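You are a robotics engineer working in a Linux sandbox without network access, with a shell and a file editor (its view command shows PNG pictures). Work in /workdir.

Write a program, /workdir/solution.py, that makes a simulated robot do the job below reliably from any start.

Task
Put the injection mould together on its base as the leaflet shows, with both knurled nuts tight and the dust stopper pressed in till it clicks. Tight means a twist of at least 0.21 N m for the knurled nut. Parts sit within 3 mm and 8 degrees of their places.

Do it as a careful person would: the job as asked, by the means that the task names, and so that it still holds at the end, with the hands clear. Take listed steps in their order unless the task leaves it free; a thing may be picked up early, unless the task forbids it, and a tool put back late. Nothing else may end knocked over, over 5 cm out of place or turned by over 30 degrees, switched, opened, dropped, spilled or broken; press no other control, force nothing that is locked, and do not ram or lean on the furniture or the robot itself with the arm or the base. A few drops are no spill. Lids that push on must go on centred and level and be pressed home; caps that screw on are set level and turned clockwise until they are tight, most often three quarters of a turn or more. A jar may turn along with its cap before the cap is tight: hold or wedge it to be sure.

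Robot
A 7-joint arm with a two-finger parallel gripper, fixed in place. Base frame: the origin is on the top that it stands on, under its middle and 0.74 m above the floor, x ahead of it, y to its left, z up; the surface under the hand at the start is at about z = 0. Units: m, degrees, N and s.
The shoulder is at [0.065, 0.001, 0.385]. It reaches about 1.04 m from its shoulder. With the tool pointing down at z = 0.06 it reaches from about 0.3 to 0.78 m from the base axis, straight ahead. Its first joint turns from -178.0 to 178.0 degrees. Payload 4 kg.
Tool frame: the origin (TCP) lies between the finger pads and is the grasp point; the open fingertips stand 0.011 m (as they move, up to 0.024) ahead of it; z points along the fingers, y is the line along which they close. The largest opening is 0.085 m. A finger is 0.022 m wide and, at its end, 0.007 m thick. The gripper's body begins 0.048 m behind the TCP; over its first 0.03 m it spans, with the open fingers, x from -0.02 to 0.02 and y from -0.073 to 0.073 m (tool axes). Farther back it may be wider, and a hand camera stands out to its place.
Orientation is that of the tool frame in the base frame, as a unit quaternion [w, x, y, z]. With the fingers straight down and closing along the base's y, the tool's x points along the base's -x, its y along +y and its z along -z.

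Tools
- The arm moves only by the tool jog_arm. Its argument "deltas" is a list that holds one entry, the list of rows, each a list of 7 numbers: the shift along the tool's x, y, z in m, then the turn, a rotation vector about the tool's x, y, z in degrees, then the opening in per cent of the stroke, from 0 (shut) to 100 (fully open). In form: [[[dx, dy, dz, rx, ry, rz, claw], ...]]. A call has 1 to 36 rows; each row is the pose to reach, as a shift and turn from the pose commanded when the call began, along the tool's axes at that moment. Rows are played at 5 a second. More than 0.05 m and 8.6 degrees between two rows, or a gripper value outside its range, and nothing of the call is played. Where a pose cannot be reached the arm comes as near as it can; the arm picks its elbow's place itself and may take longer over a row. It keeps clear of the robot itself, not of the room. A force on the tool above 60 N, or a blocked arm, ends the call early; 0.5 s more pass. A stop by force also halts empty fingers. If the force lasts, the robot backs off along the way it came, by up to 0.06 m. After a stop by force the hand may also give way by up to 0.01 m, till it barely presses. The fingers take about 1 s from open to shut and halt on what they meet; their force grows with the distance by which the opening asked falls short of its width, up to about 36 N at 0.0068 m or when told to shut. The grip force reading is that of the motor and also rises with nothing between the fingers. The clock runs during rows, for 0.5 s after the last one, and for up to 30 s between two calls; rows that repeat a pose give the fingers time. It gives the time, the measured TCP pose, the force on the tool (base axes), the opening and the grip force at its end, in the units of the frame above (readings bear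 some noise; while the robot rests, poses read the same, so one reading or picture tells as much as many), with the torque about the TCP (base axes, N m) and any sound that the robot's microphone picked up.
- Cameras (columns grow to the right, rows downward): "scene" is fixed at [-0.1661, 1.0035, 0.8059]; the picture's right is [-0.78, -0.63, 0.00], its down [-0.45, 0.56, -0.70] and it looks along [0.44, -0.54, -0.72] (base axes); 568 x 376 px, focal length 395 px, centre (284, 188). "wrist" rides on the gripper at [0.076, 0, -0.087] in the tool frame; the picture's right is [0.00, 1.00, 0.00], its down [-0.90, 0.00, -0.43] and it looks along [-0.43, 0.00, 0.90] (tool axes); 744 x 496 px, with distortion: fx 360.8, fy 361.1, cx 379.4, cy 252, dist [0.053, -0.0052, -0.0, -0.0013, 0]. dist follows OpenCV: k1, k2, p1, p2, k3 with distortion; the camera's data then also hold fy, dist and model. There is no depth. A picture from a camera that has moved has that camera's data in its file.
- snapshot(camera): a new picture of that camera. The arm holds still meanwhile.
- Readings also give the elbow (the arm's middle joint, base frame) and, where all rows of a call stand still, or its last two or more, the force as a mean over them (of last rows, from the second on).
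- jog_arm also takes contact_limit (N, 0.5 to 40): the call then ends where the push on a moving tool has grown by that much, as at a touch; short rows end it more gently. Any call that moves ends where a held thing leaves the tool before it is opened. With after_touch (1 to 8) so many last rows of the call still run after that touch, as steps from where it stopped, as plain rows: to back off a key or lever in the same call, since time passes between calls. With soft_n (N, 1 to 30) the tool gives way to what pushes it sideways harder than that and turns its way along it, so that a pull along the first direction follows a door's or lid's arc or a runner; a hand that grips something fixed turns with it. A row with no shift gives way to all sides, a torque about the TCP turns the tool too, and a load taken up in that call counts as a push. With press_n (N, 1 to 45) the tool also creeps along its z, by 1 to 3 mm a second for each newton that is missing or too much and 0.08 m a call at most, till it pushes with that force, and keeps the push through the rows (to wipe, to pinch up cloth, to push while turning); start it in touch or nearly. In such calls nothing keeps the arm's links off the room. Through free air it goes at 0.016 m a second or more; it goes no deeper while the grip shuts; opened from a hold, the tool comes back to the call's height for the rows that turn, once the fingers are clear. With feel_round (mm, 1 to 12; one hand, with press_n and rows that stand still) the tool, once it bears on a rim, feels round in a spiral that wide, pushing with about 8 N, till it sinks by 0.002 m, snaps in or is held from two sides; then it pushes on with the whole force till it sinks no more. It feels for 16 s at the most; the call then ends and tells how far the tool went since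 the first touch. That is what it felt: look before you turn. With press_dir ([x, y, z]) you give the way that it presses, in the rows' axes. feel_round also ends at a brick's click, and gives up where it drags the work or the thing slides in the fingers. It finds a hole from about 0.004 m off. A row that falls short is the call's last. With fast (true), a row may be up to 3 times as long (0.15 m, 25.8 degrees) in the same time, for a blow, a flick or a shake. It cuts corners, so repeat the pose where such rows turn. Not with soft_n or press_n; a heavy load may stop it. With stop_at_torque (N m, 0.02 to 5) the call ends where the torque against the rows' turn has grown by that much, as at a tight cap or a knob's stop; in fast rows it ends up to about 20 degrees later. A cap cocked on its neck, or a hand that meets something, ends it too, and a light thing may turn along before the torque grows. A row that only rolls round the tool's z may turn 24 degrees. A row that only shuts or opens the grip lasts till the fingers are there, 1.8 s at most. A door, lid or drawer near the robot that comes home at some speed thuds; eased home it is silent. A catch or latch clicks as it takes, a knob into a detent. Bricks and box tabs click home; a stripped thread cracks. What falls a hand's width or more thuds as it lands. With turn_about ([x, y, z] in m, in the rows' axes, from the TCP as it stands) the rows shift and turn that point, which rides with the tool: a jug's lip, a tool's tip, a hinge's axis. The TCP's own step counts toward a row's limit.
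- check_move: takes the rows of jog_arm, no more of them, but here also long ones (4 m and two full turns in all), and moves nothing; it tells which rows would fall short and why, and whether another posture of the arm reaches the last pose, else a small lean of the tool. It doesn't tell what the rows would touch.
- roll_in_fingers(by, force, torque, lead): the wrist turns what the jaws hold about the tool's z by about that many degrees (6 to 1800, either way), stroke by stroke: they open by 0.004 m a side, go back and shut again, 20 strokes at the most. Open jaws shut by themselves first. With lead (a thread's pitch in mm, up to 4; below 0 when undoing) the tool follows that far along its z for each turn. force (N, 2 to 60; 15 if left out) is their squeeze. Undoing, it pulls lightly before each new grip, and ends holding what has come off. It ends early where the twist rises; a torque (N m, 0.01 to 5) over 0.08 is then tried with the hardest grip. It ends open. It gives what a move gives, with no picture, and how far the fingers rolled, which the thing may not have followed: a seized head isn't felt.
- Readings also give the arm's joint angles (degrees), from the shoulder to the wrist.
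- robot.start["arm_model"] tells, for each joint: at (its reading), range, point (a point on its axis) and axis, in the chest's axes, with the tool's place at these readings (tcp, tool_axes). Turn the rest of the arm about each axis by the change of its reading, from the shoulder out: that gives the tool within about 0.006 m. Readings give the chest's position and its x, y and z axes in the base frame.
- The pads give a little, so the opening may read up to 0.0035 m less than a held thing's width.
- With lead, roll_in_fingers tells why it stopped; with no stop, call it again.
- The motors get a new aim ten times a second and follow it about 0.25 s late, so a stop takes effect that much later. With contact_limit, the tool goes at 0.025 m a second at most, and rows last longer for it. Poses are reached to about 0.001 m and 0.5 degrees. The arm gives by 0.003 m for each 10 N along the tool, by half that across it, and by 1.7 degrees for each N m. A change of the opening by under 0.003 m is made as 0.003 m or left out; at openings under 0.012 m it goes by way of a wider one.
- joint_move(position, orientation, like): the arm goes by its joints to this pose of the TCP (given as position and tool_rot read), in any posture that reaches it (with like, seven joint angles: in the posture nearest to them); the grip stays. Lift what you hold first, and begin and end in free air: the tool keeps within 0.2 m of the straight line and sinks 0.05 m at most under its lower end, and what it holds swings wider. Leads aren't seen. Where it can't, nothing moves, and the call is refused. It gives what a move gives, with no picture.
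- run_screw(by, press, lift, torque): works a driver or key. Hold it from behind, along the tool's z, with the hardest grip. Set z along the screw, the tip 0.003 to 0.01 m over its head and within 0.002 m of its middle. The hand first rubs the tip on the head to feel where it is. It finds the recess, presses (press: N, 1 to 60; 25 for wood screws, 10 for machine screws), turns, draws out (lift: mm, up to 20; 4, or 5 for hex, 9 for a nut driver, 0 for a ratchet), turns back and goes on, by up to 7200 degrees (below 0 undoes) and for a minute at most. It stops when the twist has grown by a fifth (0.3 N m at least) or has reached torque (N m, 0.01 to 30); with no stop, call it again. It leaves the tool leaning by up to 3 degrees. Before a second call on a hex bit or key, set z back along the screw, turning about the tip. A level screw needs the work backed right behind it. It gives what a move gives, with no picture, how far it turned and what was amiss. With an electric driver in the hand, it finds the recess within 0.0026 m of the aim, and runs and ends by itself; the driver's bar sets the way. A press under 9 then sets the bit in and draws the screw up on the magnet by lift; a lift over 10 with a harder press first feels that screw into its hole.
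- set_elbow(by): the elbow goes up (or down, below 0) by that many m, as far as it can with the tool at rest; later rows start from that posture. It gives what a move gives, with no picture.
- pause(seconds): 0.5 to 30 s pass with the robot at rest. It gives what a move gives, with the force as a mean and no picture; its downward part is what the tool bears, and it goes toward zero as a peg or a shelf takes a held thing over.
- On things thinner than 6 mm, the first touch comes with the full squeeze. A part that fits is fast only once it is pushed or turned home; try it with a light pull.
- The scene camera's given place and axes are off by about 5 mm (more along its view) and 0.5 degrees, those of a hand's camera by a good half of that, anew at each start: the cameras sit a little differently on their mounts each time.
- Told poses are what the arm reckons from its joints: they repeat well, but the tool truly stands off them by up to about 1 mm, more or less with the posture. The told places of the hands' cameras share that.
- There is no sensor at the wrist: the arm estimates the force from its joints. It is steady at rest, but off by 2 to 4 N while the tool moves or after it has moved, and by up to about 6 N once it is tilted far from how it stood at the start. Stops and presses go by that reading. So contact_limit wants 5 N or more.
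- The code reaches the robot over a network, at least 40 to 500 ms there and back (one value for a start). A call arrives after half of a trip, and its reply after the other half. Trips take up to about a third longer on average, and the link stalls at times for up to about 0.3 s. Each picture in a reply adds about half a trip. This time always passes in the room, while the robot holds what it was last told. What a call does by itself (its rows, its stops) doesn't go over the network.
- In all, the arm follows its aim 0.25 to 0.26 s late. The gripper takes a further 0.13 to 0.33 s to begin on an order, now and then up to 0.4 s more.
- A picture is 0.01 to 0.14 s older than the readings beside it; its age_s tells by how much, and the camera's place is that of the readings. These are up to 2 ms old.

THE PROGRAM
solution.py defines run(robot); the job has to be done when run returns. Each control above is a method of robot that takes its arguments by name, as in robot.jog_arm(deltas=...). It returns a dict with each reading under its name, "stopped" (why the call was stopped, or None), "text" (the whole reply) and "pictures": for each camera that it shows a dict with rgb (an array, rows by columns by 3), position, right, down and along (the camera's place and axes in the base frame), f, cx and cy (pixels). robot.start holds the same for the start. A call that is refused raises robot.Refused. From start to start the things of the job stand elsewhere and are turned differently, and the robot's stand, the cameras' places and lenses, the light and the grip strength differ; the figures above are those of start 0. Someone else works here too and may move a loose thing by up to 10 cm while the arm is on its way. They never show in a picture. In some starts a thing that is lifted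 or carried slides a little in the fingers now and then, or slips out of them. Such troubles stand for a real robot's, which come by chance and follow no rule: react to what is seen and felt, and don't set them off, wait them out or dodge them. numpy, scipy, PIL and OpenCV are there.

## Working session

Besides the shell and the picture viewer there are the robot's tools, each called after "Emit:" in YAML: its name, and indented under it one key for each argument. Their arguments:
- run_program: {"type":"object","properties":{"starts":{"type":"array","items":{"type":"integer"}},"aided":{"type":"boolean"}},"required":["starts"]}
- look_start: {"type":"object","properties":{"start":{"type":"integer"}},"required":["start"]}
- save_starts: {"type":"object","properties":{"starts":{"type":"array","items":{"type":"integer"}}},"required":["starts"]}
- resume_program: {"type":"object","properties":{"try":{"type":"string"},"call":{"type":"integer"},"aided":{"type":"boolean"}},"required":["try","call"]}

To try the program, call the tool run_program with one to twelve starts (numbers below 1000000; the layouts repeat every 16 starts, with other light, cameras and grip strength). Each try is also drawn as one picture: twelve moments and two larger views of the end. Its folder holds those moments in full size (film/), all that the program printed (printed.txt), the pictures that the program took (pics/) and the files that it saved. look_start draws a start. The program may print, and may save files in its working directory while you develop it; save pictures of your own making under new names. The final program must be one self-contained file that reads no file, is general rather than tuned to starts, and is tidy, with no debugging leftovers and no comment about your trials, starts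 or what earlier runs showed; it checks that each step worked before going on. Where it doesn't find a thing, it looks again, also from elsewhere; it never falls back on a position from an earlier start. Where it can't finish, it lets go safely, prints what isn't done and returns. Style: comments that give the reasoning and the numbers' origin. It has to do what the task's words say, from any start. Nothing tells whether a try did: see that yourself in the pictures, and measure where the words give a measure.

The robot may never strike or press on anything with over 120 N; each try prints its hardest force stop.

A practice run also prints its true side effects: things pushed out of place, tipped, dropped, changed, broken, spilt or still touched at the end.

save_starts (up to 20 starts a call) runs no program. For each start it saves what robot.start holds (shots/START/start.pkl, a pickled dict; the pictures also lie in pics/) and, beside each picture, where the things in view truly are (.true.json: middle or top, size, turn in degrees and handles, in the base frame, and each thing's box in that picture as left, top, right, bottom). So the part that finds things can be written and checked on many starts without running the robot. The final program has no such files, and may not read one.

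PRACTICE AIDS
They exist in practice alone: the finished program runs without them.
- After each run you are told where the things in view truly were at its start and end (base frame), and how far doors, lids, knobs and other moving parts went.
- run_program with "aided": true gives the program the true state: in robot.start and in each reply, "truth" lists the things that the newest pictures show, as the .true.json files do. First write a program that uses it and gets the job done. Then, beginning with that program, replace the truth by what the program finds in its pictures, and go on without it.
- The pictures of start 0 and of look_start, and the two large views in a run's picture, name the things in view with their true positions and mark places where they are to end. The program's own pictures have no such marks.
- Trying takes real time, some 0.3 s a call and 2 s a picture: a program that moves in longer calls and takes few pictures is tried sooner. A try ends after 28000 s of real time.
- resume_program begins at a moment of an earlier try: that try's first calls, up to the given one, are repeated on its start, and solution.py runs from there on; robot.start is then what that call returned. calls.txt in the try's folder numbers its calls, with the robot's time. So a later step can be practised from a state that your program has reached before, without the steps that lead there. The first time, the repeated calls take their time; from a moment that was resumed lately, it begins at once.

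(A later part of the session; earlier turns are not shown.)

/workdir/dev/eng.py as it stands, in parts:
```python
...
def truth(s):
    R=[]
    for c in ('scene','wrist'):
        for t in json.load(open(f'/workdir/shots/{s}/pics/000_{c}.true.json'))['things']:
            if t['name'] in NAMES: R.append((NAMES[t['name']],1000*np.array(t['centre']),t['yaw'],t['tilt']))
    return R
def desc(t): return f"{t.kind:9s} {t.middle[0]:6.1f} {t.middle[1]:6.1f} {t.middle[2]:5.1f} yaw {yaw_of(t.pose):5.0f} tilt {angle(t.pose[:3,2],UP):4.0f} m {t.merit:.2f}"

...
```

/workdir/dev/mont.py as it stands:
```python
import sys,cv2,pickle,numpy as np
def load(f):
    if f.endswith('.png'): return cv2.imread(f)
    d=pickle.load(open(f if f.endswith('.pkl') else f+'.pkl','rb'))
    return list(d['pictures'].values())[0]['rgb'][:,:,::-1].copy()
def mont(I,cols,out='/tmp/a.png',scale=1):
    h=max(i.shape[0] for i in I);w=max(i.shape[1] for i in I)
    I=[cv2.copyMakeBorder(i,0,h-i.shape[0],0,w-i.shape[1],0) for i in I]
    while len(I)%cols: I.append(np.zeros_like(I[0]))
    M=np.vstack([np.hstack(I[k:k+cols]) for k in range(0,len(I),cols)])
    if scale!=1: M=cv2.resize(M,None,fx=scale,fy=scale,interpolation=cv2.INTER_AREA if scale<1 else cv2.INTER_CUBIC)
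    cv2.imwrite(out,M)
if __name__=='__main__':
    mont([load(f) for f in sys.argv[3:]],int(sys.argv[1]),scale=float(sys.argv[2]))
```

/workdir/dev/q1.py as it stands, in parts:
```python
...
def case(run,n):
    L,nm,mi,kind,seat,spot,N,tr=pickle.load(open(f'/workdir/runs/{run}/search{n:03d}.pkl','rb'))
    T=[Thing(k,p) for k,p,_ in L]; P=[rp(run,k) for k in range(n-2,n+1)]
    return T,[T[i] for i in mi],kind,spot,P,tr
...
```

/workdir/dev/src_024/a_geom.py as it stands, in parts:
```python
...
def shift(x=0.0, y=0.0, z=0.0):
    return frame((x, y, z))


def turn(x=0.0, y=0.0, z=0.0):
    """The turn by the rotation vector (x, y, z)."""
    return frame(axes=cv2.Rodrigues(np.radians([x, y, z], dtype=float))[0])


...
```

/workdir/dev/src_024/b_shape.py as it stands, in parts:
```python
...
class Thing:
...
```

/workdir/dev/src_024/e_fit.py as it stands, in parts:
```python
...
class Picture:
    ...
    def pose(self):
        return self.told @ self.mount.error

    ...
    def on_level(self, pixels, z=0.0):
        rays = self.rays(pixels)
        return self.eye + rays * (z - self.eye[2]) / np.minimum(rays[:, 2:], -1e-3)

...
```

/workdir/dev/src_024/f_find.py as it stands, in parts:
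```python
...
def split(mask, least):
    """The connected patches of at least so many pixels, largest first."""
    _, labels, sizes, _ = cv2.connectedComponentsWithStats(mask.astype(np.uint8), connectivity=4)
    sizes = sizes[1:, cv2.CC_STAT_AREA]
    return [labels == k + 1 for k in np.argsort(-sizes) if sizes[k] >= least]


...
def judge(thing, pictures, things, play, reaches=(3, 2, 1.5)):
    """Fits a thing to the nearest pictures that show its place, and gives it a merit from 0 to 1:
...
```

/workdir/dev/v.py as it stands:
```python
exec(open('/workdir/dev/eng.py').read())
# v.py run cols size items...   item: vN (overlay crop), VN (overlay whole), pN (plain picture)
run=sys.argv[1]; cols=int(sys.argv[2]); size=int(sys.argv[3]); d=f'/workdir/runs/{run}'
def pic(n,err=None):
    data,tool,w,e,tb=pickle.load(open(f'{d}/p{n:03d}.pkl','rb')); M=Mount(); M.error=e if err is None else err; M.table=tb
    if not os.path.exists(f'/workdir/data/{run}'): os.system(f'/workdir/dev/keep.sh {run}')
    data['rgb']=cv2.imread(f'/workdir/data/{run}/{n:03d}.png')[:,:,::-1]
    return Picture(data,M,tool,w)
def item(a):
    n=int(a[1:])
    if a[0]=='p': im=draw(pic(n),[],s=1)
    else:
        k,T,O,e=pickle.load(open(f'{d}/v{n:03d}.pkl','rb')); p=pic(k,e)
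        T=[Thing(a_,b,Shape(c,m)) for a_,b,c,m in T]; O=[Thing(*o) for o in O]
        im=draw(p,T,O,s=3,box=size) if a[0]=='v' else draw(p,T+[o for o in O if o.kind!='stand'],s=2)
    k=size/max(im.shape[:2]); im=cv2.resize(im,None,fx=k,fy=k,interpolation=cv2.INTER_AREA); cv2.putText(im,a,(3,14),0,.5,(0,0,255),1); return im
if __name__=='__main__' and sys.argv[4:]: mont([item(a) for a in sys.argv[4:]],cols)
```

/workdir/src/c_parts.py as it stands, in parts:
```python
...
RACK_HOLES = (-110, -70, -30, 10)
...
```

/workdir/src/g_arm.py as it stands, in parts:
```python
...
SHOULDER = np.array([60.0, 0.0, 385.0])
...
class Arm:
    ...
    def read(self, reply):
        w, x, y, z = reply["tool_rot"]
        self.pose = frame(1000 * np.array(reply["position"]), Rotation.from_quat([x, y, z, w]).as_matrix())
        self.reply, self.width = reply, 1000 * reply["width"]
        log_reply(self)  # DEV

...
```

```bash
cd /workdir && cat src/h_plan.py; cat dev/hooks.py dev/q1.py dev/eng.py dev/x5.py dev/keep.sh
```

```text
# ---------------------------------------------------------------------------------------------
# Planning grips.
# ---------------------------------------------------------------------------------------------
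# For each kind, best first: the height of the pinch on the part, how far the fingertips reach
# past it, the yaw of the tool on the part, and the width there. The tips stay 2 mm or more above
# the table or a shoulder, and the palm above the posts and pins.
PINCHES = {
    "spacer": [(46, 6, 0, 56), (46, 6, 90, 26), (26, 6, 0, 56), (26, 6, 90, 26)],
    "insert": [(16, 3, 0, 35), (16, 3, 90, 20.6), (7, 3, 0, 40), (7, 3, 90, 26)],
    "ejector": [(6, 3.5, 0, 56)], "retainer": [(5, 2.3, 0, 56)],
    "core": [(10, 7, 0, 56)], "cavity": [(9, 6, 0, 56)],
    "pin": [(46, 5, 0, 6), (54, 5, 0, 6), (30, 4, 0, 6), (16, 4, 0, 6), (67, 5, 0, 6)],  # by its top it swivels
    "spring": [(24, 6, 0, 16), (14, 4, 0, 16)], "nut": [(8, 5, 0, 29.4)],
    "bush": [(26, 5, 0, 26), (30, 3, 0, 26), (22, 3, 0, 26)], "ring": [(6, 3.5, 0, 52)],
    "stopper": [(13, 3.5, 0, 19.8), (16, 3, 0, 19.8), (10, 3, 0, 19.8)],
}
STEEPEST = 53   # at a larger lean of the tool the wrist comes down on the table
HOVER = 70      # the camera's axis crosses the tool's about so far ahead of the TCP


@dataclasses.dataclass
class Plan:
    tool: np.ndarray    # the tool's pose in the part's frame
    width: float
    pick: np.ndarray    # the part's pose, turned within its symmetry to suit the grip
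    opening: float
    cost: float


def hand_at(pose, opening):
    return Thing("hand", pose, hand_shape(round(opening), True))


def upright_over(spot, height, opening):
    """The tool pose with the fingertips so high over a spot, and the camera away from the robot.
    It leans only as far as the arm's reach asks."""
    x, y, _ = spot - SHOULDER
    tips = shift(*spot + height * UP) @ turn(z=np.degrees(np.arctan2(y, x)))
    poses = [tips @ turn(y=lean) @ shift(z=fingertip(opening)) @ DOWN for lean in sorted(range(-15, 16), key=abs)]
    return next(filter(reachable, poses), poses[0])


def alike(kind, pose):
    """The poses in which the part would look and fit the same."""
    step = 180
    if kind in ROUND:
        across = np.cross(UP, pose[:3, 2])
        if norm(across) < 0.15:
            step = 15
        else:  # its y is laid level, for the fingers to close along
            across /= norm(across)
            pose = frame(pose[:3, 3], np.c_[np.cross(across, pose[:3, 2]), across, pose[:3, 2]])
    poses = [pose @ turn(z=yaw) for yaw in range(0, 360, step)]
    if kind in EITHER_WAY_UP and pose[2, 2] < 0.5:
        poses += [other @ shift(z=SHAPES[kind].high[2]) @ turn(y=180) for other in poses]
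    return poses


def grips(kind, *leans):
    """The ways to hold a part while it leans by these angles: (cost, tool pose in its frame, width)."""
    # Leaning pads come down on the table with a corner, so a lying part is taken near that corner.
    asides = np.linspace(-8.5, 8.5, 9) if max(leans) > 15 else (0, 2.5, -2.5, 6.5, -6.5)
    found = []
    for (rank, (height, depth, yaw, width)), tilt, shallower, aside in itertools.product(
            enumerate(PINCHES[kind]), np.arange(-180, 180, 7.5), (0, 2), asides):
        tool_leans = [abs(abs(tilt) - lean) for lean in leans]
        if max(tool_leans) <= STEEPEST:
            tool = (shift(z=height) @ turn(z=yaw) @ turn(y=tilt) @ DOWN
                    @ shift(aside, 0, depth - shallower - fingertip(width)))
            cost = sum(tool_leans) / 16 + 1.5 * rank + shallower * (1 if depth > 3 else 2) + abs(aside) / 3
            found.append((cost, tool, width))
    return sorted(found, key=lambda grip: grip[0])


def stands(poses, tool, width, steepest, short=0.0):
    """Those of the part's poses in which the hand comes from above and stays clear of the table,
    each with the hand's pose.

    short: so far above its place the part may be let go, if the hand cannot follow further.
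    """
    poses = np.reshape(poses, (-1, 4, 4))
    hands = shift(z=short) @ poses @ tool
    fine = (abs(hands[:, 2, 1]) < 0.75) & (-hands[:, 2, 2] > np.cos(np.radians(steepest + 0.5)))
    fine[fine] = (hand_shape(round(width), True).points @ hands[fine, 2, :3].T + hands[fine, 2, 3] > 1.2).all(0)
    return list(zip(poses[fine], hands[fine]))


def best_stand(stands, width, things, spares=(12, 6)):
    """Of these stands, that in which the hand best gets in and out: (cost, pose, opening)."""
    twists = [abs(stance(hand)[TWIST]) + abs(stance(hand)[ROLL]) / 2 for _, hand in stands]
    best = None
    for twist, (pose, hand) in sorted(zip(twists, stands), key=lambda choice: choice[0]):
        cost = max(twist - 60, 0) / 25 + twist / 200
        if best and best[0] <= cost:
            break
        if not all(map(reachable, (hand, hand @ shift(z=-HOVER), shift(z=120) @ hand))):
            continue
        for spare in spares:
            if best and best[0] <= cost + (spares[0] - spare) / 4:
                break
            room = 8.0
            for back in (0, 8, 16, 30, 50, HOVER):
                room = gap(hand_at(hand @ shift(z=-back), width + spare), things, room)
                if room > 1.5 and back:
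                    room = gap(hand_at(shift(z=back) @ hand, width), things, room)
                if room <= 1.5:
                    break
            total = cost + (spares[0] - spare) / 4 + (8 - room)
            if room > 1.5 and not (best and best[0] <= total):
                best = (total, pose, width + spare)
    return best


def plan_move(part, goals, things, steepest=STEEPEST, skew=0):
    """The best grip that takes the part from where it is to one of the goals, or None.

    skew: the fingers come so many degrees askew, and turn the part as they shut.
    """
    others = [thing for thing in things if thing is not part]
    picks, puts = alike(part.kind, part.pose), [pose for goal in goals for pose in alike(part.kind, goal)]
    if skew:
        picks = [shift(*part.middle) @ turn(z=side * skew) @ shift(*-part.middle) @ pose for pose in picks for side in (1, -1)]
    model, best, first = Thing(part.kind, np.eye(4)), None, np.inf
    leans = [min(angle(pose[:3, 2], UP) for pose in poses) for poses in (picks, puts)]
    for cost, tool, width in grips(part.kind, *leans):
        if best and cost > min(best.cost, first + 3):
            break
        here, there = stands(picks, tool, width, STEEPEST), stands(puts, tool, width, steepest, 2.5)
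        if not (here and there and gap(hand_at(tool, width + 1.5), [model], 1.0) > 0.1):
            continue
        # Askew, the part is wider between the pads.
        between = apply(inv(here[0][1]) @ part.pose, part.shape.points)
        askew = 2 * np.abs(between[np.abs(between[:, 0]) < 13, 1]).max(initial=width / 2) - width
        pick = best_stand(here, width, others, (askew + 9,) if skew else (12, 6))
        put = pick and best_stand(there, width, others)
        if put and not (best and best.cost <= cost + pick[0] + put[0]):
            best, first = Plan(tool, width, *pick[1:], cost + pick[0] + put[0]), min(first, cost)
    return best


def steepest_for(kind):
    """A nut is turned while it is held, so the tool must stand nearly upright on it."""
    return 15 if kind == "nut" else STEEPEST


def plan_seating(part, seat, things):
    return plan_move(part, [seat.pose], things, steepest_for(part.kind))


def strain(pose):
    """How far a pose is from an easy one: upright, untwisted, the wrist bent and not too near."""
    distance, _, _, _, _, bend, twist = stance(pose)
    return angle(pose[:3, 2], -UP) + abs(twist) / 10 + max(300 - distance, 0) + 2 * max(25 - abs(bend), 0)


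def fingers_behind(part, axes, aside, things):
    """The tool pose with the shut fingertips just behind a part, to push it along the x of the
    axes, and how far they are from it; None if the hand cannot get there."""
    points = apply(inv(axes), apply(part.pose, part.shape.points))
    rear = points[abs(points[:, 1] - aside) < 11, 0].min(initial=0)
    height = max(part.lowest + 3, part.middle[2] - 8)
    tools = [axes @ shift(rear, aside) @ turn(y=lean) @ turn(z=twist) @ DOWN
             for lean in range(-50, 51, 5) for twist in (0, 180)]
    for tool in sorted((shift(z=height - hand_at(tool, 0).lowest) @ tool for tool in tools), key=strain):
        for behind in range(-12, 50, 3):
            pose = shift(*-behind * axes[:3, 0]) @ tool
            if (space := gap(hand_at(pose, 0), [part])) > 5:
                way_in = [pose @ shift(z=-back) for back in (0, 20, 45, HOVER)]
                if all(reachable(step) and gap(hand_at(step, 0), things) > 3 for step in way_in):
                    return pose, space
                break
    return None


def plan_nudge(part, seat, things, is_table):
    """For a part that cannot be gripped where it lies: the tool poses between which the shut
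    fingertips push it to a better place. A plate that is pushed near one end also turns."""
    others = [thing for thing in things if thing is not part]
    fixed = [thing for thing in others if thing.kind not in PINCHES]
    flat, choices = part.kind in PLATES, []
    for yaw, end, length in itertools.product(range(0, 360, 30), (0, 1, -1) if flat else (0,), (45, 80) if flat else (30, 55)):
        axes = shift(*part.middle) @ turn(z=yaw_of(part.pose) + yaw)
        if end and abs(wrap(yaw - 90, 180)) > 30:
            continue
        moved = Thing(part.kind, axes @ shift(length * (0.7 if end else 1)) @ turn(z=-0.45 * end * length) @ inv(axes) @ part.pose)
        if gap(moved, fixed) > min(gap(part, fixed), 5) - 1:
            # With the tool upright, the arm works from 300 to 715 mm from the shoulder.
            beyond = max(abs(norm((moved.middle - SHOULDER)[:2]) - 507) - 207, 0)
            ahead = apply(axes, (length + part.shape.radius, 0, -part.middle[2]))
            cost = (beyond / 3 + length / 20 - gap(moved, others) + 15 * (not is_table(ahead))
                    + flat * abs(wrap(yaw, 90)) / 6)
            choices.append((cost, axes, end * (part.shape.high[0] - 18), length, moved))
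    pushes = []
    for cost, axes, aside, length, moved in sorted(choices, key=lambda choice: choice[0]):
        if len(pushes) < 6 and (found := fingers_behind(part, axes, aside, others)):
            start, end = found[0], shift(*(length + found[1]) * axes[:3, 0]) @ found[0]
            if reachable(end) and all(gap(hand_at(pose, 0), fixed) > 3 for pose in straight(start, end, 15)):
                pushes.append((cost + 20 * (not plan_seating(moved, seat, others)) - min(gap(hand_at(end, 0), others), 0), start, end))
    return min(pushes, key=lambda push: push[0])[1:] if pushes else None
import pickle, time as _time, traceback as _tb
np.set_printoptions(precision=2,suppress=True,linewidth=220)
_LOG=open('log.txt','w'); _N=[0,0]
def log(*a): print(*a,file=_LOG,flush=True)
def DBG(*a): pass
def desc(t): return f"{t.kind:8s} {t.middle[0]:6.1f} {t.middle[1]:6.1f} {t.middle[2]:5.1f} yaw {yaw_of(t.pose):4.0f} tilt {t.lean:3.0f} m {t.merit:.2f}"
def log_things(T):
    for t in T: log('  thing',desc(t))
_STD=('time','position','tool_rot','ft_force','wrist_torque','width','grasp_force','joint angles','elbow','chest position','chest axes','mean force',"joints allow a turn about the tool's z of")
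def log_reply(arm):
    r=arm.reply; extra=[l for l in r['text'].split('\n') if l.split(':')[0] not in _STD]
    log(f"      . t {r['time']:.1f} p {arm.pose[:3,3].round(1)} F {r['ft_force']} T {r.get('wrist_torque')} w {arm.width:.1f} g {r['grasp_force']} q {np.round(r['joint angles']).astype(int)}",'|'.join(extra))
def keep_picture(arm,data):
    _N[0]+=1; d=dict(data); d['rgb']=cv2.imencode('.png',np.asarray(data['rgb']))[1] if 0 else None
    pickle.dump((d,arm.pose,arm.width,arm.mount.error,arm.mount.table),open(f'p{_N[0]:03d}.pkl','wb')); log('      . picture',_N[0])
def show(p,things,others=()):
    _N[1]+=1
    pickle.dump((_N[0],[(t.kind,t.pose,t.shape.solids,t.shape.marks) for t in things],[(t.kind,t.pose) for t in others if t not in things],p.mount.error),open(f'v{_N[1]:03d}.pkl','wb')); log('      . view',_N[1])
def save_state(job):
    b=job.bench; T=b.things
    pickle.dump(([(t.kind,t.pose,t.merit) for t in T],[T.index(t) for t in b.mould],{},job.arm.mount.error,job.arm.mount.table,job.arm.reply['time'],[(p.told,p.focal,p.centre,p.lens,p.tool,np.packbits(p.coloured('table')[::4,::4])) for p in b.pictures]),open(f'state{len(b.mould)-1:02d}.pkl','wb'))
def load_state(job,state=None):
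    if state or STATE:
        b=job.bench
        L,m,r,job.arm.mount.error,job.arm.mount.table,_,*PP=pickle.loads(state or STATE)
        b.things=[Thing(k,p) for k,p,_ in L]
        for t,l in zip(b.things,L): t.merit=l[2]
        b.mould=[b.things[i] for i in m]
        for told,f,c,lens,tool,m in (PP[0] if PP else []):
            p=Picture(dict(rgb=np.zeros((496,744,3)),position=told[:3,3]/1000,right=told[:3,0],down=told[:3,1],along=told[:3,2],f=f[0],fy=f[1],cx=c[0],cy=c[1],dist=lens),job.arm.mount,tool)
            p.masks['table']=np.unpackbits(m)[:124*186].reshape(124,186).repeat(4,0).repeat(4,1)>0; b.pictures.append(p)
def SLIP(job,poses): return poses
def SEARCHED(job,seat,spot):
    b=job.bench; log('   search',seat.kind,spot.round(),'pictures to',_N[0],[(t['centre'],t['yaw'],t['tilt']) for t in _TRUTH if seat.kind in t['name'].split()[-2:] and ('plate' in t['name'])==(seat.kind in PLATES)])
    pickle.dump(([(t.kind,t.pose,t.merit) for t in b.things],len(b.mould),[b.things.index(t) for t in b.mould],seat.kind,seat.pose,spot,_N[0],list(_TRUTH)),open(f'search{_N[0]:03d}.pkl','wb'))
_TRUTH=[]
exec(open('/workdir/dev/eng.py').read())
def case(run,n):
    L,nm,mi,kind,seat,spot,N,tr=pickle.load(open(f'/workdir/runs/{run}/search{n:03d}.pkl','rb'))
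    T=[Thing(k,p) for k,p,_ in L]; P=[rp(run,k) for k in range(n-2,n+1)]
    return T,[T[i] for i in mi],kind,spot,P,tr
if __name__=='__main__':
  ims=[]
  for a in sys.argv[1:]:
    run,n=a.split(':'); T,M,kind,spot,P,tr=case(run,int(n))
    T=[t for t in T if not(t.kind=='pin' and t in M and judge(Thing('pin',t.pose),P,[o for o in T if o is not t],IN_HOLE)<.35)]
    t0=time.time(); G=hunt(kind,spot,P,T); print(a,kind,round(time.time()-t0,1),'s',tr)
    U=[]
    for g in G:
        if all(norm(g.middle-u.middle)>3 or angle(g.pose[:3,2],u.pose[:3,2])>10 for u in U): U.append(g)
    for g in U[:5]: print('   ',desc(g),'gap %.1f low %.1f'%(gap(g,T),g.lowest),[round(view_of(g,p,T),2) for p in P])
    ims+=[draw(p,U[:1],T,s=3,box=300) for p in P]
  mont([i for i in ims if max(i.shape)<400],6)
import glob,pickle,sys,os
for _f in sorted(glob.glob('/workdir/src/[a-z]_*.py')): exec(compile(open(_f).read(),_f,'exec'))
sys.path.insert(0,'/workdir/dev')
from mont import mont
np.set_printoptions(precision=2,suppress=True,linewidth=200)
NOM=frame((75.5,0.8,-85.6),Rotation.from_matrix(np.c_[[0,1,0],[-0.9026,0,-0.4304],[-0.4304,0,0.9026]]).as_matrix())
def lp(f,mount):
    d=pickle.load(open(f if f.endswith('.pkl') else f+'.pkl','rb')); c=d['pictures']['wrist']
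    p=Picture(c,mount,None,d.get('pose',d).get('width',0.085)*1000); p.tool=p.told@inv(NOM); p.name=f; return p
def T(kind,x,y,yaw=0,z=0): return Thing(kind,shift(x,y,z)@turn(z=yaw))
def draw(p,things,others=(),s=2,box=None,gamma=0.75):
    im=(255*(np.clip(p.rgb[:,:,::-1],0,255)/255)**gamma).astype(np.uint8); im=cv2.resize(im,None,fx=s,fy=s,interpolation=cv2.INTER_CUBIC); U=[]
    for t in things:
        e=t.shape.outline(apply(inv(t.pose),p.eye)); P=apply(t.pose,e[:,:3]); ok=p.sees(P,[o for o in {*things,*others} if o is not t])
        uv=p.project(P[ok]); U.append(uv)
        for u in uv: cv2.circle(im,tuple(((u+.5)*s*16-8).astype(int)),int(16*max(1,s/3)),(0,255,0),-1,cv2.LINE_AA,4)
    if box and len(np.vstack(U)):
        U=np.vstack(U); lo=np.maximum(U.min(0)-12,0)*s; hi=(U.max(0)+12)*s
        im=im[int(lo[1]):int(hi[1]),int(lo[0]):int(hi[0])]; k=box/max(im.shape[:2]); im=cv2.resize(im,None,fx=k,fy=k,interpolation=cv2.INTER_AREA)
    return im
import json,time
def DBG(*a): pass
def log(*a): print(*a)
NAMES={'ejector plate':'ejector','retainer plate':'retainer','core plate':'core','cavity plate':'cavity','ejector pin':'pin','spacer block':'spacer','core insert':'insert','return spring':'spring','sprue bush':'bush','locating ring':'ring','knurled nut':'nut','dust stopper':'stopper'}
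def truth(s):
    R=[]
    for c in ('scene','wrist'):
        for t in json.load(open(f'/workdir/shots/{s}/pics/000_{c}.true.json'))['things']:
            if t['name'] in NAMES: R.append((NAMES[t['name']],1000*np.array(t['centre']),t['yaw'],t['tilt']))
    return R
def desc(t): return f"{t.kind:9s} {t.middle[0]:6.1f} {t.middle[1]:6.1f} {t.middle[2]:5.1f} yaw {yaw_of(t.pose):5.0f} tilt {angle(t.pose[:3,2],UP):4.0f} m {t.merit:.2f}"

def rp(run,n,M=None):
    data,tool,w,e,tb=pickle.load(open(f'/workdir/runs/{run}/p{n:03d}.pkl','rb'))
    if M is None: M=Mount(); M.error=e; M.table=tb
    data['rgb']=cv2.imread(f'/workdir/data/{run}/{n:03d}.png')[:,:,::-1]
    return Picture(data,M,tool,w)

_R=[None]; _D={'phase':None,'done':set()}
_pick=Job.pick; _move=Job.move
def _drop(job,tag):
    _D['phase']=None; arm=job.arm
    log('   DROP',tag,job.held.kind,(arm.pose@job.grip)[:3,3].round())
    arm.set_fingers(job.span+7); arm.set_fingers(0); job.check_hold()
def pick(self,part,plan):
    if _R[0] is None: _R[0]=np.random.default_rng(SEED+int(abs(self.robot.start['joint angles'][0])*10+self.robot.start['pictures']['wrist']['f']*100))
    r=_R[0]; step=self.bench.steps_left()[0]; _D['phase']=None
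    if step not in _D['done']:
        _D['done'].add(step)
        if r.random()<PROB.get(part.kind,PROB['']): _D['phase']=r.choice(list(PHASES))
    return _pick(self,part,plan)
def move(self,pose,*a,**k):
    ok=_move(self,pose,*a,**k)
    if self.held and _D['phase']=='A' and _R[0].random()<.6: _drop(self,'A')
    return ok
Job.pick=pick; Job.move=move
def SLIP(job,poses):
    if job.held and _D['phase']:
        if poses is None: _drop(job,'C')
        elif _D['phase']=='A': _drop(job,'A')
        elif _D['phase']=='B':
            k=int(_R[0].integers(1,len(poses)+1)); job.arm.play(poses[:k]); _drop(job,'B'); return poses[k-1:]
    return poses
SEED=1; PROB={'':.3,'pin':.45}; PHASES='AAABBBBBC'
#!/bin/bash
# keep the pictures of runs safe, named by picture number
for r in "$@"; do mkdir -p /workdir/data/$r; n=0; for f in $(ls /workdir/runs/$r/pics/*_wrist.png | grep -v '/000_' | sort -V); do n=$((n+1)); cp -n $f /workdir/data/$r/$(printf %03d $n).png; done; done
for r in "$@"; do cp -n /workdir/runs/$r/pics/000_scene.png /workdir/data/$r/scene.png; cp -n /workdir/runs/$r/pics/000_scene.json /workdir/data/$r/scene.json; done
```

```bash
cd /workdir && ls runs | tail -12; for r in runs/031*; do echo $r; done; python dev/q1.py $(ls runs | grep '^031' | grep 18):54 $(ls runs | grep '^031' | grep 18):57
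```

```text
027_start61
027_start62
027_start63
027_start65
027_start70
030_start60
031_start18
031_start19
031_start25
031_start27
031_start31
031_start48
runs/031_start18
runs/031_start19
runs/031_start25
runs/031_start27
runs/031_start31
runs/031_start48
031_start18:54 pin 72.7 s []Traceback (most recent call last):
  File "/workdir/dev/q1.py", line 16, in <module>
    ims+=[draw(p,U[:1],T,s=3,box=300) for p in P]
          ~~~~^^^^^^^^^^^^^^^^^^^^^^^
  File "<string>", line 17, in draw
    return _nx.concatenate(arrs, 0, dtype=dtype, casting=casting)
           ~~~~~~~~~~~~~~~^^^^^^^^^^^^^^^^^^^^^^^^^^^^^^^^^^^^^^^
ValueError: need at least one array to concatenate
```

```bash
cd /workdir && grep -v '^      \.' runs/031_start18/log.txt | grep -v refit | sed -n 55,130p | cut -c1-200; python dev/v.py 031_start18 3 600 p52 p53 p54 p55 p56 p57
```

```text
 plan spacer    673.9  415.4  26.1 yaw  137 tilt   0 m 0.78 (array([723.01,  46.75, 325.96,  -4.  ,  30.23,  74.19,  85.29]), 56, 68)
 plan spacer    674.0  416.4  26.1 yaw  137 tilt   0 m 0.88 (array([723.52,  46.84, 325.61,  -4.  ,  30.32,  74.43,  85.43]), 56, 68)
   last look 1.0 0 0.77
   grasp 55.9 tilt 30
   held 0.82 [23.97 -0.33 54.45] moved [ 0.61 -0.33  0.31] [ 0.09 -0.29 -0.21]
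   held 0.75 [23.36  0.2  54.34] moved [-0.61  0.53 -0.11] [-0.03  0.05  0.19]
   mould 0.62 [ 0.22 -0.07 -0.04] [-0.02  0.03 -0.1 ]
   held 0.73 [23.22  0.45 54.27] moved [-0.14  0.25 -0.07] [ 0.   -0.02  0.04]
   mould 0.6 [ 0.31 -0.03  0.02] [ 0.    0.   -0.12]
   down [-0.3  -0.56 -0.5 ] False
   mould 0.56 [ 0.41  0.2  -0.03] [ 0.02  0.01 -0.09]
   seated 0.73 0.94 [-0.24 -0.18 -0.57]
===== ejector (0, 0, 20)
 plan ejector   848.9  206.2   5.6 yaw   91 tilt   0 m 0.85 None
 plan ejector   848.9  206.5   5.6 yaw   91 tilt   0 m 0.85 None
   nudged [6.44 3.64 0.31]
   search ejector [849. 206.   6.] pictures to 36 []
   searched ['ejector   806.9  198.3   5.8 yaw   66 tilt   0 m 0.84']
 plan ejector   806.9  198.3   5.8 yaw   66 tilt   0 m 0.84 (array([ 723.25,    9.61,  322.81,    4.  ,  -11.89,   65.51, -122.9 ]), 56, 68)
 plan ejector   806.9  198.7   5.7 yaw   66 tilt   0 m 0.88 (array([ 723.55,    9.7 ,  322.93,    4.  ,  -11.72,   65.7 , -123.15]), 56, 68)
   last look 1.0 0 0.88
   grasp 55.9 tilt 15
   held 0.88 [ 0.96  0.27 24.39] moved [ 0.38  0.27 -0.55] [ 0.04  0.11 -0.03]
   held 0.84 [ 0.49  0.17 24.58] moved [-0.47 -0.1   0.19] [-0.01 -0.16  0.15]
   mould 0.62 [ 0.26 -0.08 -0.17] [-0.03  0.    0.01]
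   held 0.84 [ 0.76  0.15 24.8 ] moved [ 0.27 -0.03  0.22] [-0.04 -0.03 -0.07]
   mould 0.59 [ 0.26 -0.01 -0.36] [-0.05  0.01 -0.1 ]
   held 0.84 [ 0.57  0.29 24.56] moved [-0.19  0.14 -0.24] [ 0.01 -0.06  0.07]
   mould 0.61 [ 0.09 -0.11 -0.19] [-0.06  0.04 -0.05]
   down [-0.11 -0.29  0.27] False
   mould 0.67 [ 0.06 -0.06 -0.17] [-0.04  0.12 -0.09]
   seated 0.84 0.62 [-0.19 -0.01 -0.11]
===== pin (-20, -11, 26)
 plan pin       407.9  -52.1  48.2 yaw -128 tilt   0 m 0.53 (array([351.94,  -8.58, 385.56,   0.07,   0.  ,  12.04,  15.12]), 6, 18)
 plan pin       407.2  -52.0  48.3 yaw -128 tilt   0 m 0.63 (array([351.01,  -8.66, 385.56,   0.15,   0.  ,  11.87,  15.18]), 6, 18)
   last look 0.55 0 0.66
   grasp 5.9 tilt 0
   held poor 0.61
   held 0.61 [-0.92  0.44 65.46] moved [-0.44  0.44  0.  ] [-0.01 -0.13 -0.  ]
   held 0.66 [-1.02  0.06 65.45] moved [-0.1  -0.38 -0.01] [ 0.06 -0.07  0.  ]
   mould 0.64 [-0.01  0.19 -0.2 ] [-0.01 -0.06 -0.03]
   held 0.65 [-0.93  0.24 65.43] moved [ 0.1   0.18 -0.02] [0.02 0.13 0.  ]
   mould 0.61 [-0.1   0.14 -0.07] [-0.01 -0.02  0.01]
   down [ 0.32  0.   -0.01] False
   mould 0.65 [ 0.   -0.08 -0.16] [-0.1  -0.03 -0.09]
   seated 0.46 0.57 [-0.01 -0.11 -0.62]
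===== pin (-20, 11, 26)
 plan pin       382.6  -83.5  48.3 yaw -128 tilt   0 m 0.61 (array([334.89, -14.42, 385.59,   0.07,   0.  ,   9.3 ,  20.96]), 6, 18)
 plan pin       382.4  -83.3  48.3 yaw -128 tilt   0 m 0.65 (array([334.69, -14.47, 385.59,   0.14,   0.  ,   9.28,  21.  ]), 6, 18)
   last look 0.55 0 0.66
   grasp 5.9 tilt 0
   DROP A pin [382. -83.  60.]
!! trouble the pin slipped from the fingers [385.  -83.1 126.3] 454.7
   search pin [382. -83.  98.] pictures to 54 []
   search pin [ 340. -139.   13.] pictures to 57 []
   search pin [444. 127.  64.] pictures to 60 []
   searched ['pin       333.6 -145.8  48.2 yaw -128 tilt   0 m 0.51', 'pin       358.0 -113.8  48.1 yaw -128 tilt   0 m 0.47']
 plan pin       358.0 -113.8  48.1 yaw -128 tilt   0 m 0.47 (array([322.22, -20.62, 385.37,  -0.07,   0.  ,   7.54,  27.18]), 6, 18)
 plan pin       357.2 -114.9  48.1 yaw -128 tilt   0 m 0.61 (array([321.7 , -20.91, 385.38,  -0.02,   0.  ,   7.43,  27.46]), 6, 18)
   last look 0.55 0 0.66
   grasp 5.9 tilt 0
   held 0.67 [-2.63  0.25 65.86] moved [0.78 0.25 0.03] [ 0.04  0.41 -0.  ]
   held 0.69 [-2.9   0.15 65.84] moved [-0.27 -0.1  -0.02] [ 0.07  0.01 -0.  ]
   mould 0.65 [ 0.38 -0.26  0.12] [0.03 0.05 0.06]
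   held 0.7 [-3.16  0.45 65.8 ] moved [-0.26  0.31 -0.03] [ 0.01  0.1  -0.  ]
   mould 0.65 [ 0.49 -0.38  0.29] [0.03 0.05 0.08]
   down [ 0.14  0.16 -0.75] False
   mould 0.65 [ 0.21 -0.04  0.14] [0.03 0.05 0.01]
   seated 0.63 0.57 [-0.07  0.09 -0.47]
===== pin (20, -11, 26)
 plan pin       332.9 -146.3  48.2 yaw -128 tilt   0 m 0.66 (array([309.35, -28.3 , 385.54,   0.1 ,   0.  ,   5.26,   4.84]), 6, 18)
 plan pin       332.7 -146.0  48.2 yaw -128 tilt   0 m 0.70 (array([309.  , -28.27, 385.54,   0.1 ,   0.  ,   5.18,   4.81]), 6, 18)
   last look 0.55 0 0.68
   grasp 5.9 tilt 0
   held 0.65 [-0.8   0.35 65.95] moved [ 0.03  0.35 -0.02] [ 0.03  0.29 -0.  ]
   held 0.67 [-1.12  0.35 65.93] moved [-0.32  0.   -0.02] [ 0.04 -0.08 -0.  ]
```

View /tmp/a.png

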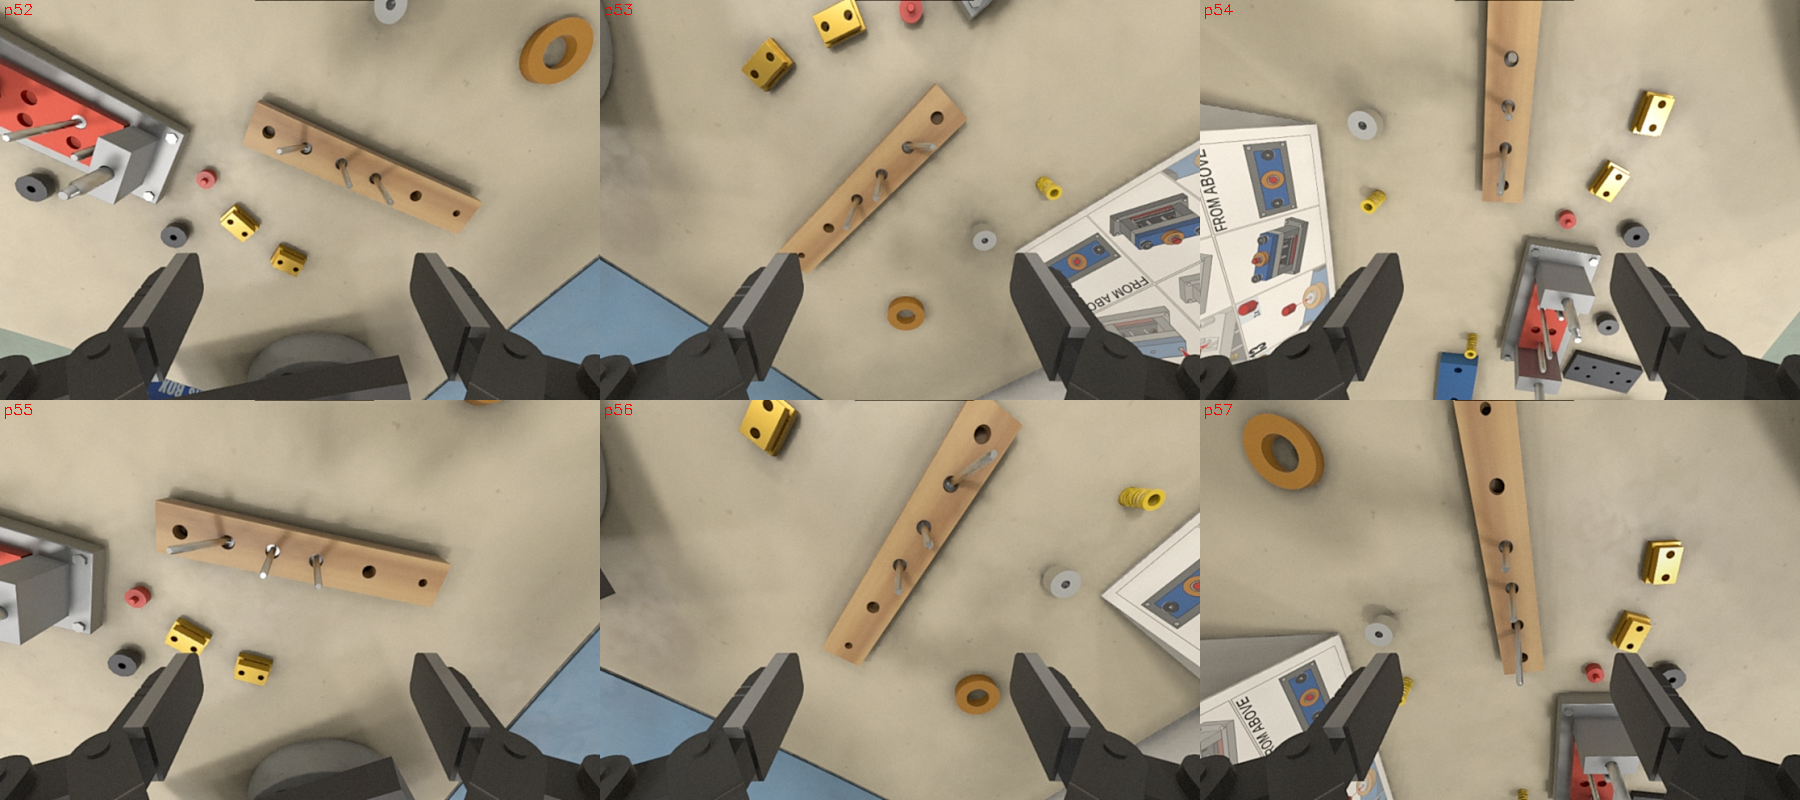

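```bash
cd /workdir && cat > dev/q2.py <<'E'
exec(open('/workdir/dev/q1.py').read().split("if __name__")[0])
for a in sys.argv[1:]:
    run,n=a.split(':'); T,M,kind,spot,P,tr=case(run,int(n))
    t0=time.time()
    holes=[rack.pose @ shift(side * x, 0, 10) for rack in T if rack.kind=='rack' for side in (1, -1) for x in RACK_HOLES]
    G=[Thing('pin',h@turn(z=yaw)@shift(z=2.5+6*np.sin(np.radians(tip)))@turn(y=tip)@shift(z=-2.5)) for h in holes for tip in (7,14,21) for yaw in np.arange(0,360,360/tip)]
    for g in G: judge(g,P,T,(1,1,2,4,4,1),(6,4,3,2,1.5))
    print(a,len(G),time.time()-t0,[desc(t) for t in T if t.kind=='pin'])
    for g in sorted(G,key=lambda g:-g.merit)[:22]: print('   ',desc(g),g.pose[:3,3].round(1))
E
python dev/q2.py 031_start18:54 031_start18:57 031_start18:85
```

```text
031_start18:54 336 16.28182363510132 ['pin        332.7 -146.2  48.2 yaw  -128 tilt    0 m 0.00', 'pin        357.5 -114.8  48.1 yaw  -128 tilt    0 m 0.00', 'pin        459.6  111.3  64.3 yaw    45 tilt    0 m 0.00']
    pin        391.7  -74.8  48.5 yaw    43 tilt   20 m 0.57 [382.4 -84.1  12.9]
    pin        337.2 -144.6  47.9 yaw    26 tilt    7 m 0.35 [ 333.  -146.    10.2]
    pin        389.6  -77.0  47.7 yaw    52 tilt   14 m 0.34 [383.7 -83.6  10.7]
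    pin        326.3 -155.5  47.8 yaw    52 tilt   17 m 0.32 [ 319.4 -163.9   11.4]
    pin        340.4 -143.3  48.9 yaw    26 tilt   13 m 0.31 [ 332.7 -146.3   11.8]
    pin        390.9  -79.5  47.7 yaw    26 tilt   15 m 0.31 [382.  -82.8  10.9]
    pin        351.4 -124.2  48.9 yaw    52 tilt   17 m 0.30 [ 344.4 -133.1   12.6]
    pin        340.1 -137.9  49.1 yaw  -128 tilt   17 m 0.29 [ 347.1 -129.2   12.8]
    pin        344.7 -141.3  47.7 yaw    25 tilt   22 m 0.29 [ 332.5 -148.6   12.4]
    pin        389.8  -88.4  50.0 yaw   -26 tilt   13 m 0.28 [381.7 -86.3  12.9]
    pin        391.7  -83.5  49.0 yaw     0 tilt   13 m 0.28 [383.2 -83.8  12. ]
    pin        357.0 -119.1  49.3 yaw  -129 tilt    8 m 0.28 [ 358.2 -114.1   11.7]
    pin        378.1  -90.9  49.2 yaw  -129 tilt   16 m 0.27 [384.3 -82.5  12.6]
    pin        362.2 -114.3  48.4 yaw    26 tilt    5 m 0.27 [ 358.9 -115.    10.5]
    pin        333.9 -142.5  48.7 yaw    77 tilt    6 m 0.26 [ 332.8 -146.    10.8]
    pin        358.7 -111.5  49.5 yaw    77 tilt    2 m 0.26 [ 358.2 -112.9   11.5]
    pin        343.7 -139.6  48.9 yaw  -102 tilt   16 m 0.26 [ 346.6 -129.6   12.4]
    pin        395.8  -85.4  46.9 yaw    -8 tilt   20 m 0.25 [383.4 -81.9  11.1]
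    pin        390.7  -73.2  45.6 yaw    60 tilt   22 m 0.25 [383.2 -85.   10.3]
    pin        361.0 -103.4  48.9 yaw    78 tilt   19 m 0.25 [ 357.5 -115.4   13. ]
    pin        336.8 -148.2  49.1 yaw   -26 tilt    6 m 0.25 [ 333.1 -146.9   11.3]
    pin        366.1 -111.3  48.6 yaw    26 tilt   13 m 0.24 [ 358.3 -114.5   11.6]
031_start18:57 336 20.41776394844055 ['pin        333.3 -145.9  48.2 yaw  -128 tilt    0 m 0.00', 'pin        358.1 -114.6  48.1 yaw  -128 tilt    0 m 0.00', 'pin        459.6  111.3  64.3 yaw    45 tilt    0 m 0.00']
    pin        391.6  -74.9  48.8 yaw    43 tilt   20 m 0.57 [382.3 -83.8  13. ]
    pin        337.3 -147.6  49.7 yaw   -26 tilt    7 m 0.35 [ 333.4 -145.7   12. ]
    pin        340.7 -148.9  49.8 yaw   -26 tilt   14 m 0.33 [ 332.5 -145.4   12.9]
    pin        351.0 -123.3  50.4 yaw    52 tilt   17 m 0.33 [ 343.8 -132.    14.1]
    pin        390.3  -78.6  48.3 yaw    26 tilt   14 m 0.31 [382.2 -82.7  11.4]
    pin        406.6  -64.9  47.5 yaw   -93 tilt   21 m 0.29 [408.9 -51.3  12.1]
    pin        388.9  -76.4  46.9 yaw    51 tilt   14 m 0.29 [383.5 -84.   10.1]
    pin        378.5  -84.1  48.9 yaw  -180 tilt    3 m 0.28 [380.3 -84.2  11. ]
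    pin        383.9  -92.4  46.2 yaw   -77 tilt   15 m 0.28 [381.7 -83.    9.5]
    pin        385.0  -95.4  49.1 yaw   -76 tilt   20 m 0.28 [383.6 -82.2  13.5]
    pin        387.7  -90.3  49.3 yaw   -51 tilt   14 m 0.28 [383.5 -82.1  12.5]
    pin        365.7 -118.8  48.7 yaw   -25 tilt   12 m 0.27 [ 358.8 -114.8   11.5]
    pin        363.3 -121.7  47.2 yaw   -52 tilt   15 m 0.26 [ 356.4 -114.3   10.5]
    pin        333.9 -143.4  51.0 yaw    77 tilt    3 m 0.26 [ 333.7 -145.6   13.1]
    pin        341.7 -146.0  47.4 yaw    -0 tilt   12 m 0.25 [ 333.5 -146.5   10.3]
    pin        392.7  -77.2  49.1 yaw    26 tilt   20 m 0.25 [380.9 -82.7  13.4]
    pin        403.5  -63.6  48.6 yaw  -110 tilt   21 m 0.25 [410.2 -51.6  13.2]
    pin        379.6  -79.0  48.4 yaw   129 tilt    5 m 0.25 [382.1 -81.1  10.6]
    pin        351.9 -121.6  48.5 yaw  -128 tilt   17 m 0.25 [ 359.8 -114.    12.1]
    pin        357.9 -128.6  47.1 yaw     9 tilt   22 m 0.24 [ 343.9 -129.7   11.8]
    pin        401.2  -58.1  49.9 yaw  -129 tilt   15 m 0.24 [406.2 -49.8  13.2]
    pin        330.2 -149.2  48.8 yaw  -128 tilt    8 m 0.24 [ 334.  -145.4   11.2]
031_start18:85 336 16.566229820251465 ['pin        459.6  111.3  64.3 yaw    45 tilt    0 m 0.00', 'pin        444.0  126.8  64.3 yaw    45 tilt    0 m 0.00', 'pin        487.8  139.6  64.4 yaw    45 tilt    0 m 0.00']
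    pin        391.4  -74.8  48.1 yaw    43 tilt   20 m 0.56 [382.2 -83.9  12.4]
    pin        383.6  -92.1  46.3 yaw   -77 tilt   15 m 0.31 [381.4 -82.9   9.5]
    pin        390.2  -78.4  48.0 yaw    26 tilt   14 m 0.31 [382.2 -82.7  11.1]
    pin        387.8  -90.1  49.4 yaw   -50 tilt   13 m 0.29 [384.6 -82.6  12.3]
    pin        377.3  -82.7  48.7 yaw  -180 tilt    5 m 0.29 [380.7 -84.   10.9]
    pin        363.3 -122.0  47.3 yaw   -51 tilt   15 m 0.28 [ 357.6 -114.3   10.5]
    pin        340.9 -150.7  48.9 yaw   -26 tilt   13 m 0.27 [ 333.  -147.2   11.9]
    pin        380.1  -78.7  48.5 yaw   129 tilt    5 m 0.26 [383.  -80.8  10.7]
    pin        386.5  -80.4  47.9 yaw    26 tilt    8 m 0.26 [382.6 -83.6  10.3]
    pin        350.7 -124.7  48.7 yaw  -128 tilt   22 m 0.26 [ 360.5 -114.6   13.4]
    pin        357.6 -128.4  47.9 yaw     9 tilt   21 m 0.26 [ 343.9 -129.5   12.5]
    pin        406.0  -64.6  47.3 yaw   -94 tilt   21 m 0.26 [408.  -51.   11.9]
    pin        326.9 -152.4  49.8 yaw  -129 tilt   13 m 0.25 [ 332.1 -145.3   12.8]
    pin        392.7  -77.2  48.8 yaw    26 tilt   19 m 0.25 [381.4 -82.7  13. ]
    pin        388.7  -76.5  46.0 yaw    51 tilt   13 m 0.25 [383.7 -83.7   9.1]
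    pin        374.2  -93.6  47.4 yaw  -127 tilt   25 m 0.25 [385.7 -82.5  13. ]
    pin        403.4  -63.3  48.7 yaw  -110 tilt   20 m 0.24 [409.6 -52.   12.9]
    pin        390.5  -81.9  47.3 yaw     0 tilt   16 m 0.24 [380.4 -81.7  10.7]
    pin        383.0  -78.2  49.0 yaw    78 tilt    6 m 0.23 [380.6 -81.4  11.2]
    pin        380.1  -86.7  49.7 yaw  -128 tilt    6 m 0.23 [382.8 -84.   11.9]
    pin        401.3  -58.0  48.7 yaw  -128 tilt   14 m 0.23 [407.1 -51.   11.8]
    pin        341.4 -145.7  49.4 yaw     0 tilt   11 m 0.22 [ 333.8 -145.8   12.2]
```

```bash
cd /workdir && cat > /tmp/b.py <<'E'
exec(open('/workdir/dev/eng.py').read())
for s in list(range(36))+list(range(1000,1040)):
    try: R=truth(s)
    except Exception as e: continue
    B=np.array([[np.degrees(np.arctan2(c[1],c[0]-60)),np.hypot(c[0]-60,c[1])] for k,c,_,_ in R])
    d=pickle.load(open(f'/workdir/shots/{s}/start.pkl','rb')); sc=Picture(d['pictures']['scene']); x,y,_=sc.on_level(sc.centre)[0]-SHOULDER
    if s<16 or abs(B[:,0]).max()>85: print(s,s%16,len(R),B.min(0).round(),B.max(0).round(),round(np.degrees(np.arctan2(y,x))))
E
python /tmp/b.py; grep -v '^      \.' runs/031_start19/log.txt | grep -v refit | grep -n -i 'thing insert\|thing nut\|-59[0-9]' | head; grep -v '^      \.' runs/031_start27/log.txt | grep -v refit | grep -n -i 'insert' | head -30
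```

```text
0 0 32 [ 11. 291.] [102. 882.] 56
1 1 32 [  8. 258.] [ 93. 817.] 36
2 2 32 [-43. 188.] [ 39. 816.] 8
3 3 32 [-37. 181.] [ 42. 804.] -6
4 4 32 [-46. 173.] [ 59. 775.] -1
5 5 32 [-44. 255.] [ 46. 868.] -12
6 6 32 [-42. 139.] [ 64. 541.] 15
7 7 32 [  4. 250.] [ 98. 885.] 38
8 8 32 [-45. 222.] [ 72. 661.] 6
9 9 32 [  7. 182.] [ 90. 780.] 54
10 10 32 [  6. 140.] [ 75. 845.] 35
11 11 32 [-18. 284.] [ 85. 806.] 34
12 12 32 [-88. 241.] [ 36. 743.] 6
13 13 32 [ 13. 243.] [104. 808.] 48
14 14 32 [  2. 242.] [ 88. 920.] 48
15 15 32 [-64. 200.] [ 53. 811.] -13
16 0 32 [ 11. 291.] [102. 882.] 52
17 1 32 [  8. 258.] [ 93. 817.] 35
23 7 32 [  4. 250.] [ 98. 885.] 32
25 9 32 [  7. 182.] [ 90. 779.] 56
26 10 32 [  6. 140.] [ 98. 844.] 34
27 11 32 [-18. 284.] [ 85. 806.] 29
28 12 32 [-88. 241.] [ 36. 743.] -8
29 13 32 [ 13. 243.] [104. 809.] 50
30 14 32 [  2. 242.] [ 88. 920.] 42
32 0 32 [ 11. 291.] [102. 882.] 61
33 1 32 [  8. 258.] [ 93. 817.] 37
16:  thing insert    463.2 -300.4  10.2 yaw    8 tilt   0 m 0.74
20:  thing nut       585.7 -428.7   8.1 yaw    0 tilt   0 m 0.75
21:  thing nut       654.9 -454.6   8.0 yaw    0 tilt   0 m 0.72
23:  thing insert    823.2 -253.1  10.0 yaw  166 tilt   0 m 0.76
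18:  thing insert    337.6  288.7   9.9 yaw   77 tilt   0 m 0.65
34:  thing insert    691.5  297.8   9.9 yaw   12 tilt   0 m 0.61
82:   gone insert    337.6  288.9   9.9 yaw   77 tilt   0 m 0.00
258:===== insert (-20, 0, 82)
259: plan insert    322.0  318.6  10.1 yaw  118 tilt   0 m 0.60 (array([411.97,  50.49, 346.13,   0.11,   0.  ,  15.48,  67.68]), 35, 47)
260: plan insert    322.1  318.6  10.1 yaw  117 tilt   0 m 0.70 (array([411.97,  50.49, 346.11,   0.09,   0.  ,  15.47,  66.09]), 35, 47)
271:===== insert (20, 0, 82)
272: plan insert    692.4  297.2   9.9 yaw   12 tilt   0 m 0.69 (array([698.46,  25.12, 345.9 ,   0.27,   0.  ,  65.71, -13.36]), 35, 47)
273: plan insert    692.0  297.7   9.9 yaw   13 tilt   0 m 0.68 (array([698.33,  25.17, 345.9 ,   0.26,   0.  ,  65.68, -12.76]), 35, 47)
283:   DROP C insert [497. 135. 109.]
284:!! trouble the insert slipped from the fingers [497.5 135.  145.4] 1542.0
285: plan insert   -592.8  245.5  10.0 yaw  146 tilt   0 m 0.63 (array([678.89, 149.45, 324.44,   4.  , -23.95,  58.52, -84.69]), 20.6, 32.6)
288: plan insert   -592.8  245.5  10.0 yaw  146 tilt   0 m 0.63 (array([678.89, 149.45, 324.44,   4.  , -23.95,  58.52, -84.69]), 20.6, 32.6)
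291: plan insert   -592.8  245.5  10.0 yaw  146 tilt   0 m 0.63 (array([678.89, 149.45, 324.44,   4.  , -23.95,  58.52, -84.69]), 20.6, 32.6)
294: plan insert   -592.8  245.5  10.0 yaw  146 tilt   0 m 0.63 (array([678.89, 149.45, 324.44,   4.  , -23.95,  58.52, -84.69]), 20.6, 32.6)
297: plan insert   -592.8  245.5  10.0 yaw  146 tilt   0 m 0.63 (array([678.89, 149.45, 324.44,   4.  , -23.95,  58.52, -84.69]), 20.6, 32.6)
300: plan insert   -592.8  245.5  10.0 yaw  146 tilt   0 m 0.63 (array([678.89, 149.45, 324.44,   4.  , -23.95,  58.52, -84.69]), 20.6, 32.6)
303: plan insert   -592.8  245.5  10.0 yaw  146 tilt   0 m 0.63 (array([678.89, 149.45, 324.44,   4.  , -23.95,  58.52, -84.69]), 20.6, 32.6)
306: plan insert   -592.8  245.5  10.0 yaw  146 tilt   0 m 0.63 (array([678.89, 149.45, 324.44,   4.  , -23.95,  58.52, -84.69]), 20.6, 32.6)
309: plan insert   -592.8  245.5  10.0 yaw  146 tilt   0 m 0.63 (array([678.89, 149.45, 324.44,   4.  , -23.95,  58.52, -84.69]), 20.6, 32.6)
312: plan insert   -592.8  245.5  10.0 yaw  146 tilt   0 m 0.63 (array([678.89, 149.45, 324.44,   4.  , -23.95,  58.52, -84.69]), 20.6, 32.6)
315: plan insert   -592.8  245.5  10.0 yaw  146 tilt   0 m 0.63 (array([678.89, 149.45, 324.44,   4.  , -23.95,  58.52, -84.69]), 20.6, 32.6)
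318: plan insert   -592.8  245.5  10.0 yaw  146 tilt   0 m 0.63 (array([678.89, 149.45, 324.44,   4.  , -23.95,  58.52, -84.69]), 20.6, 32.6)
```

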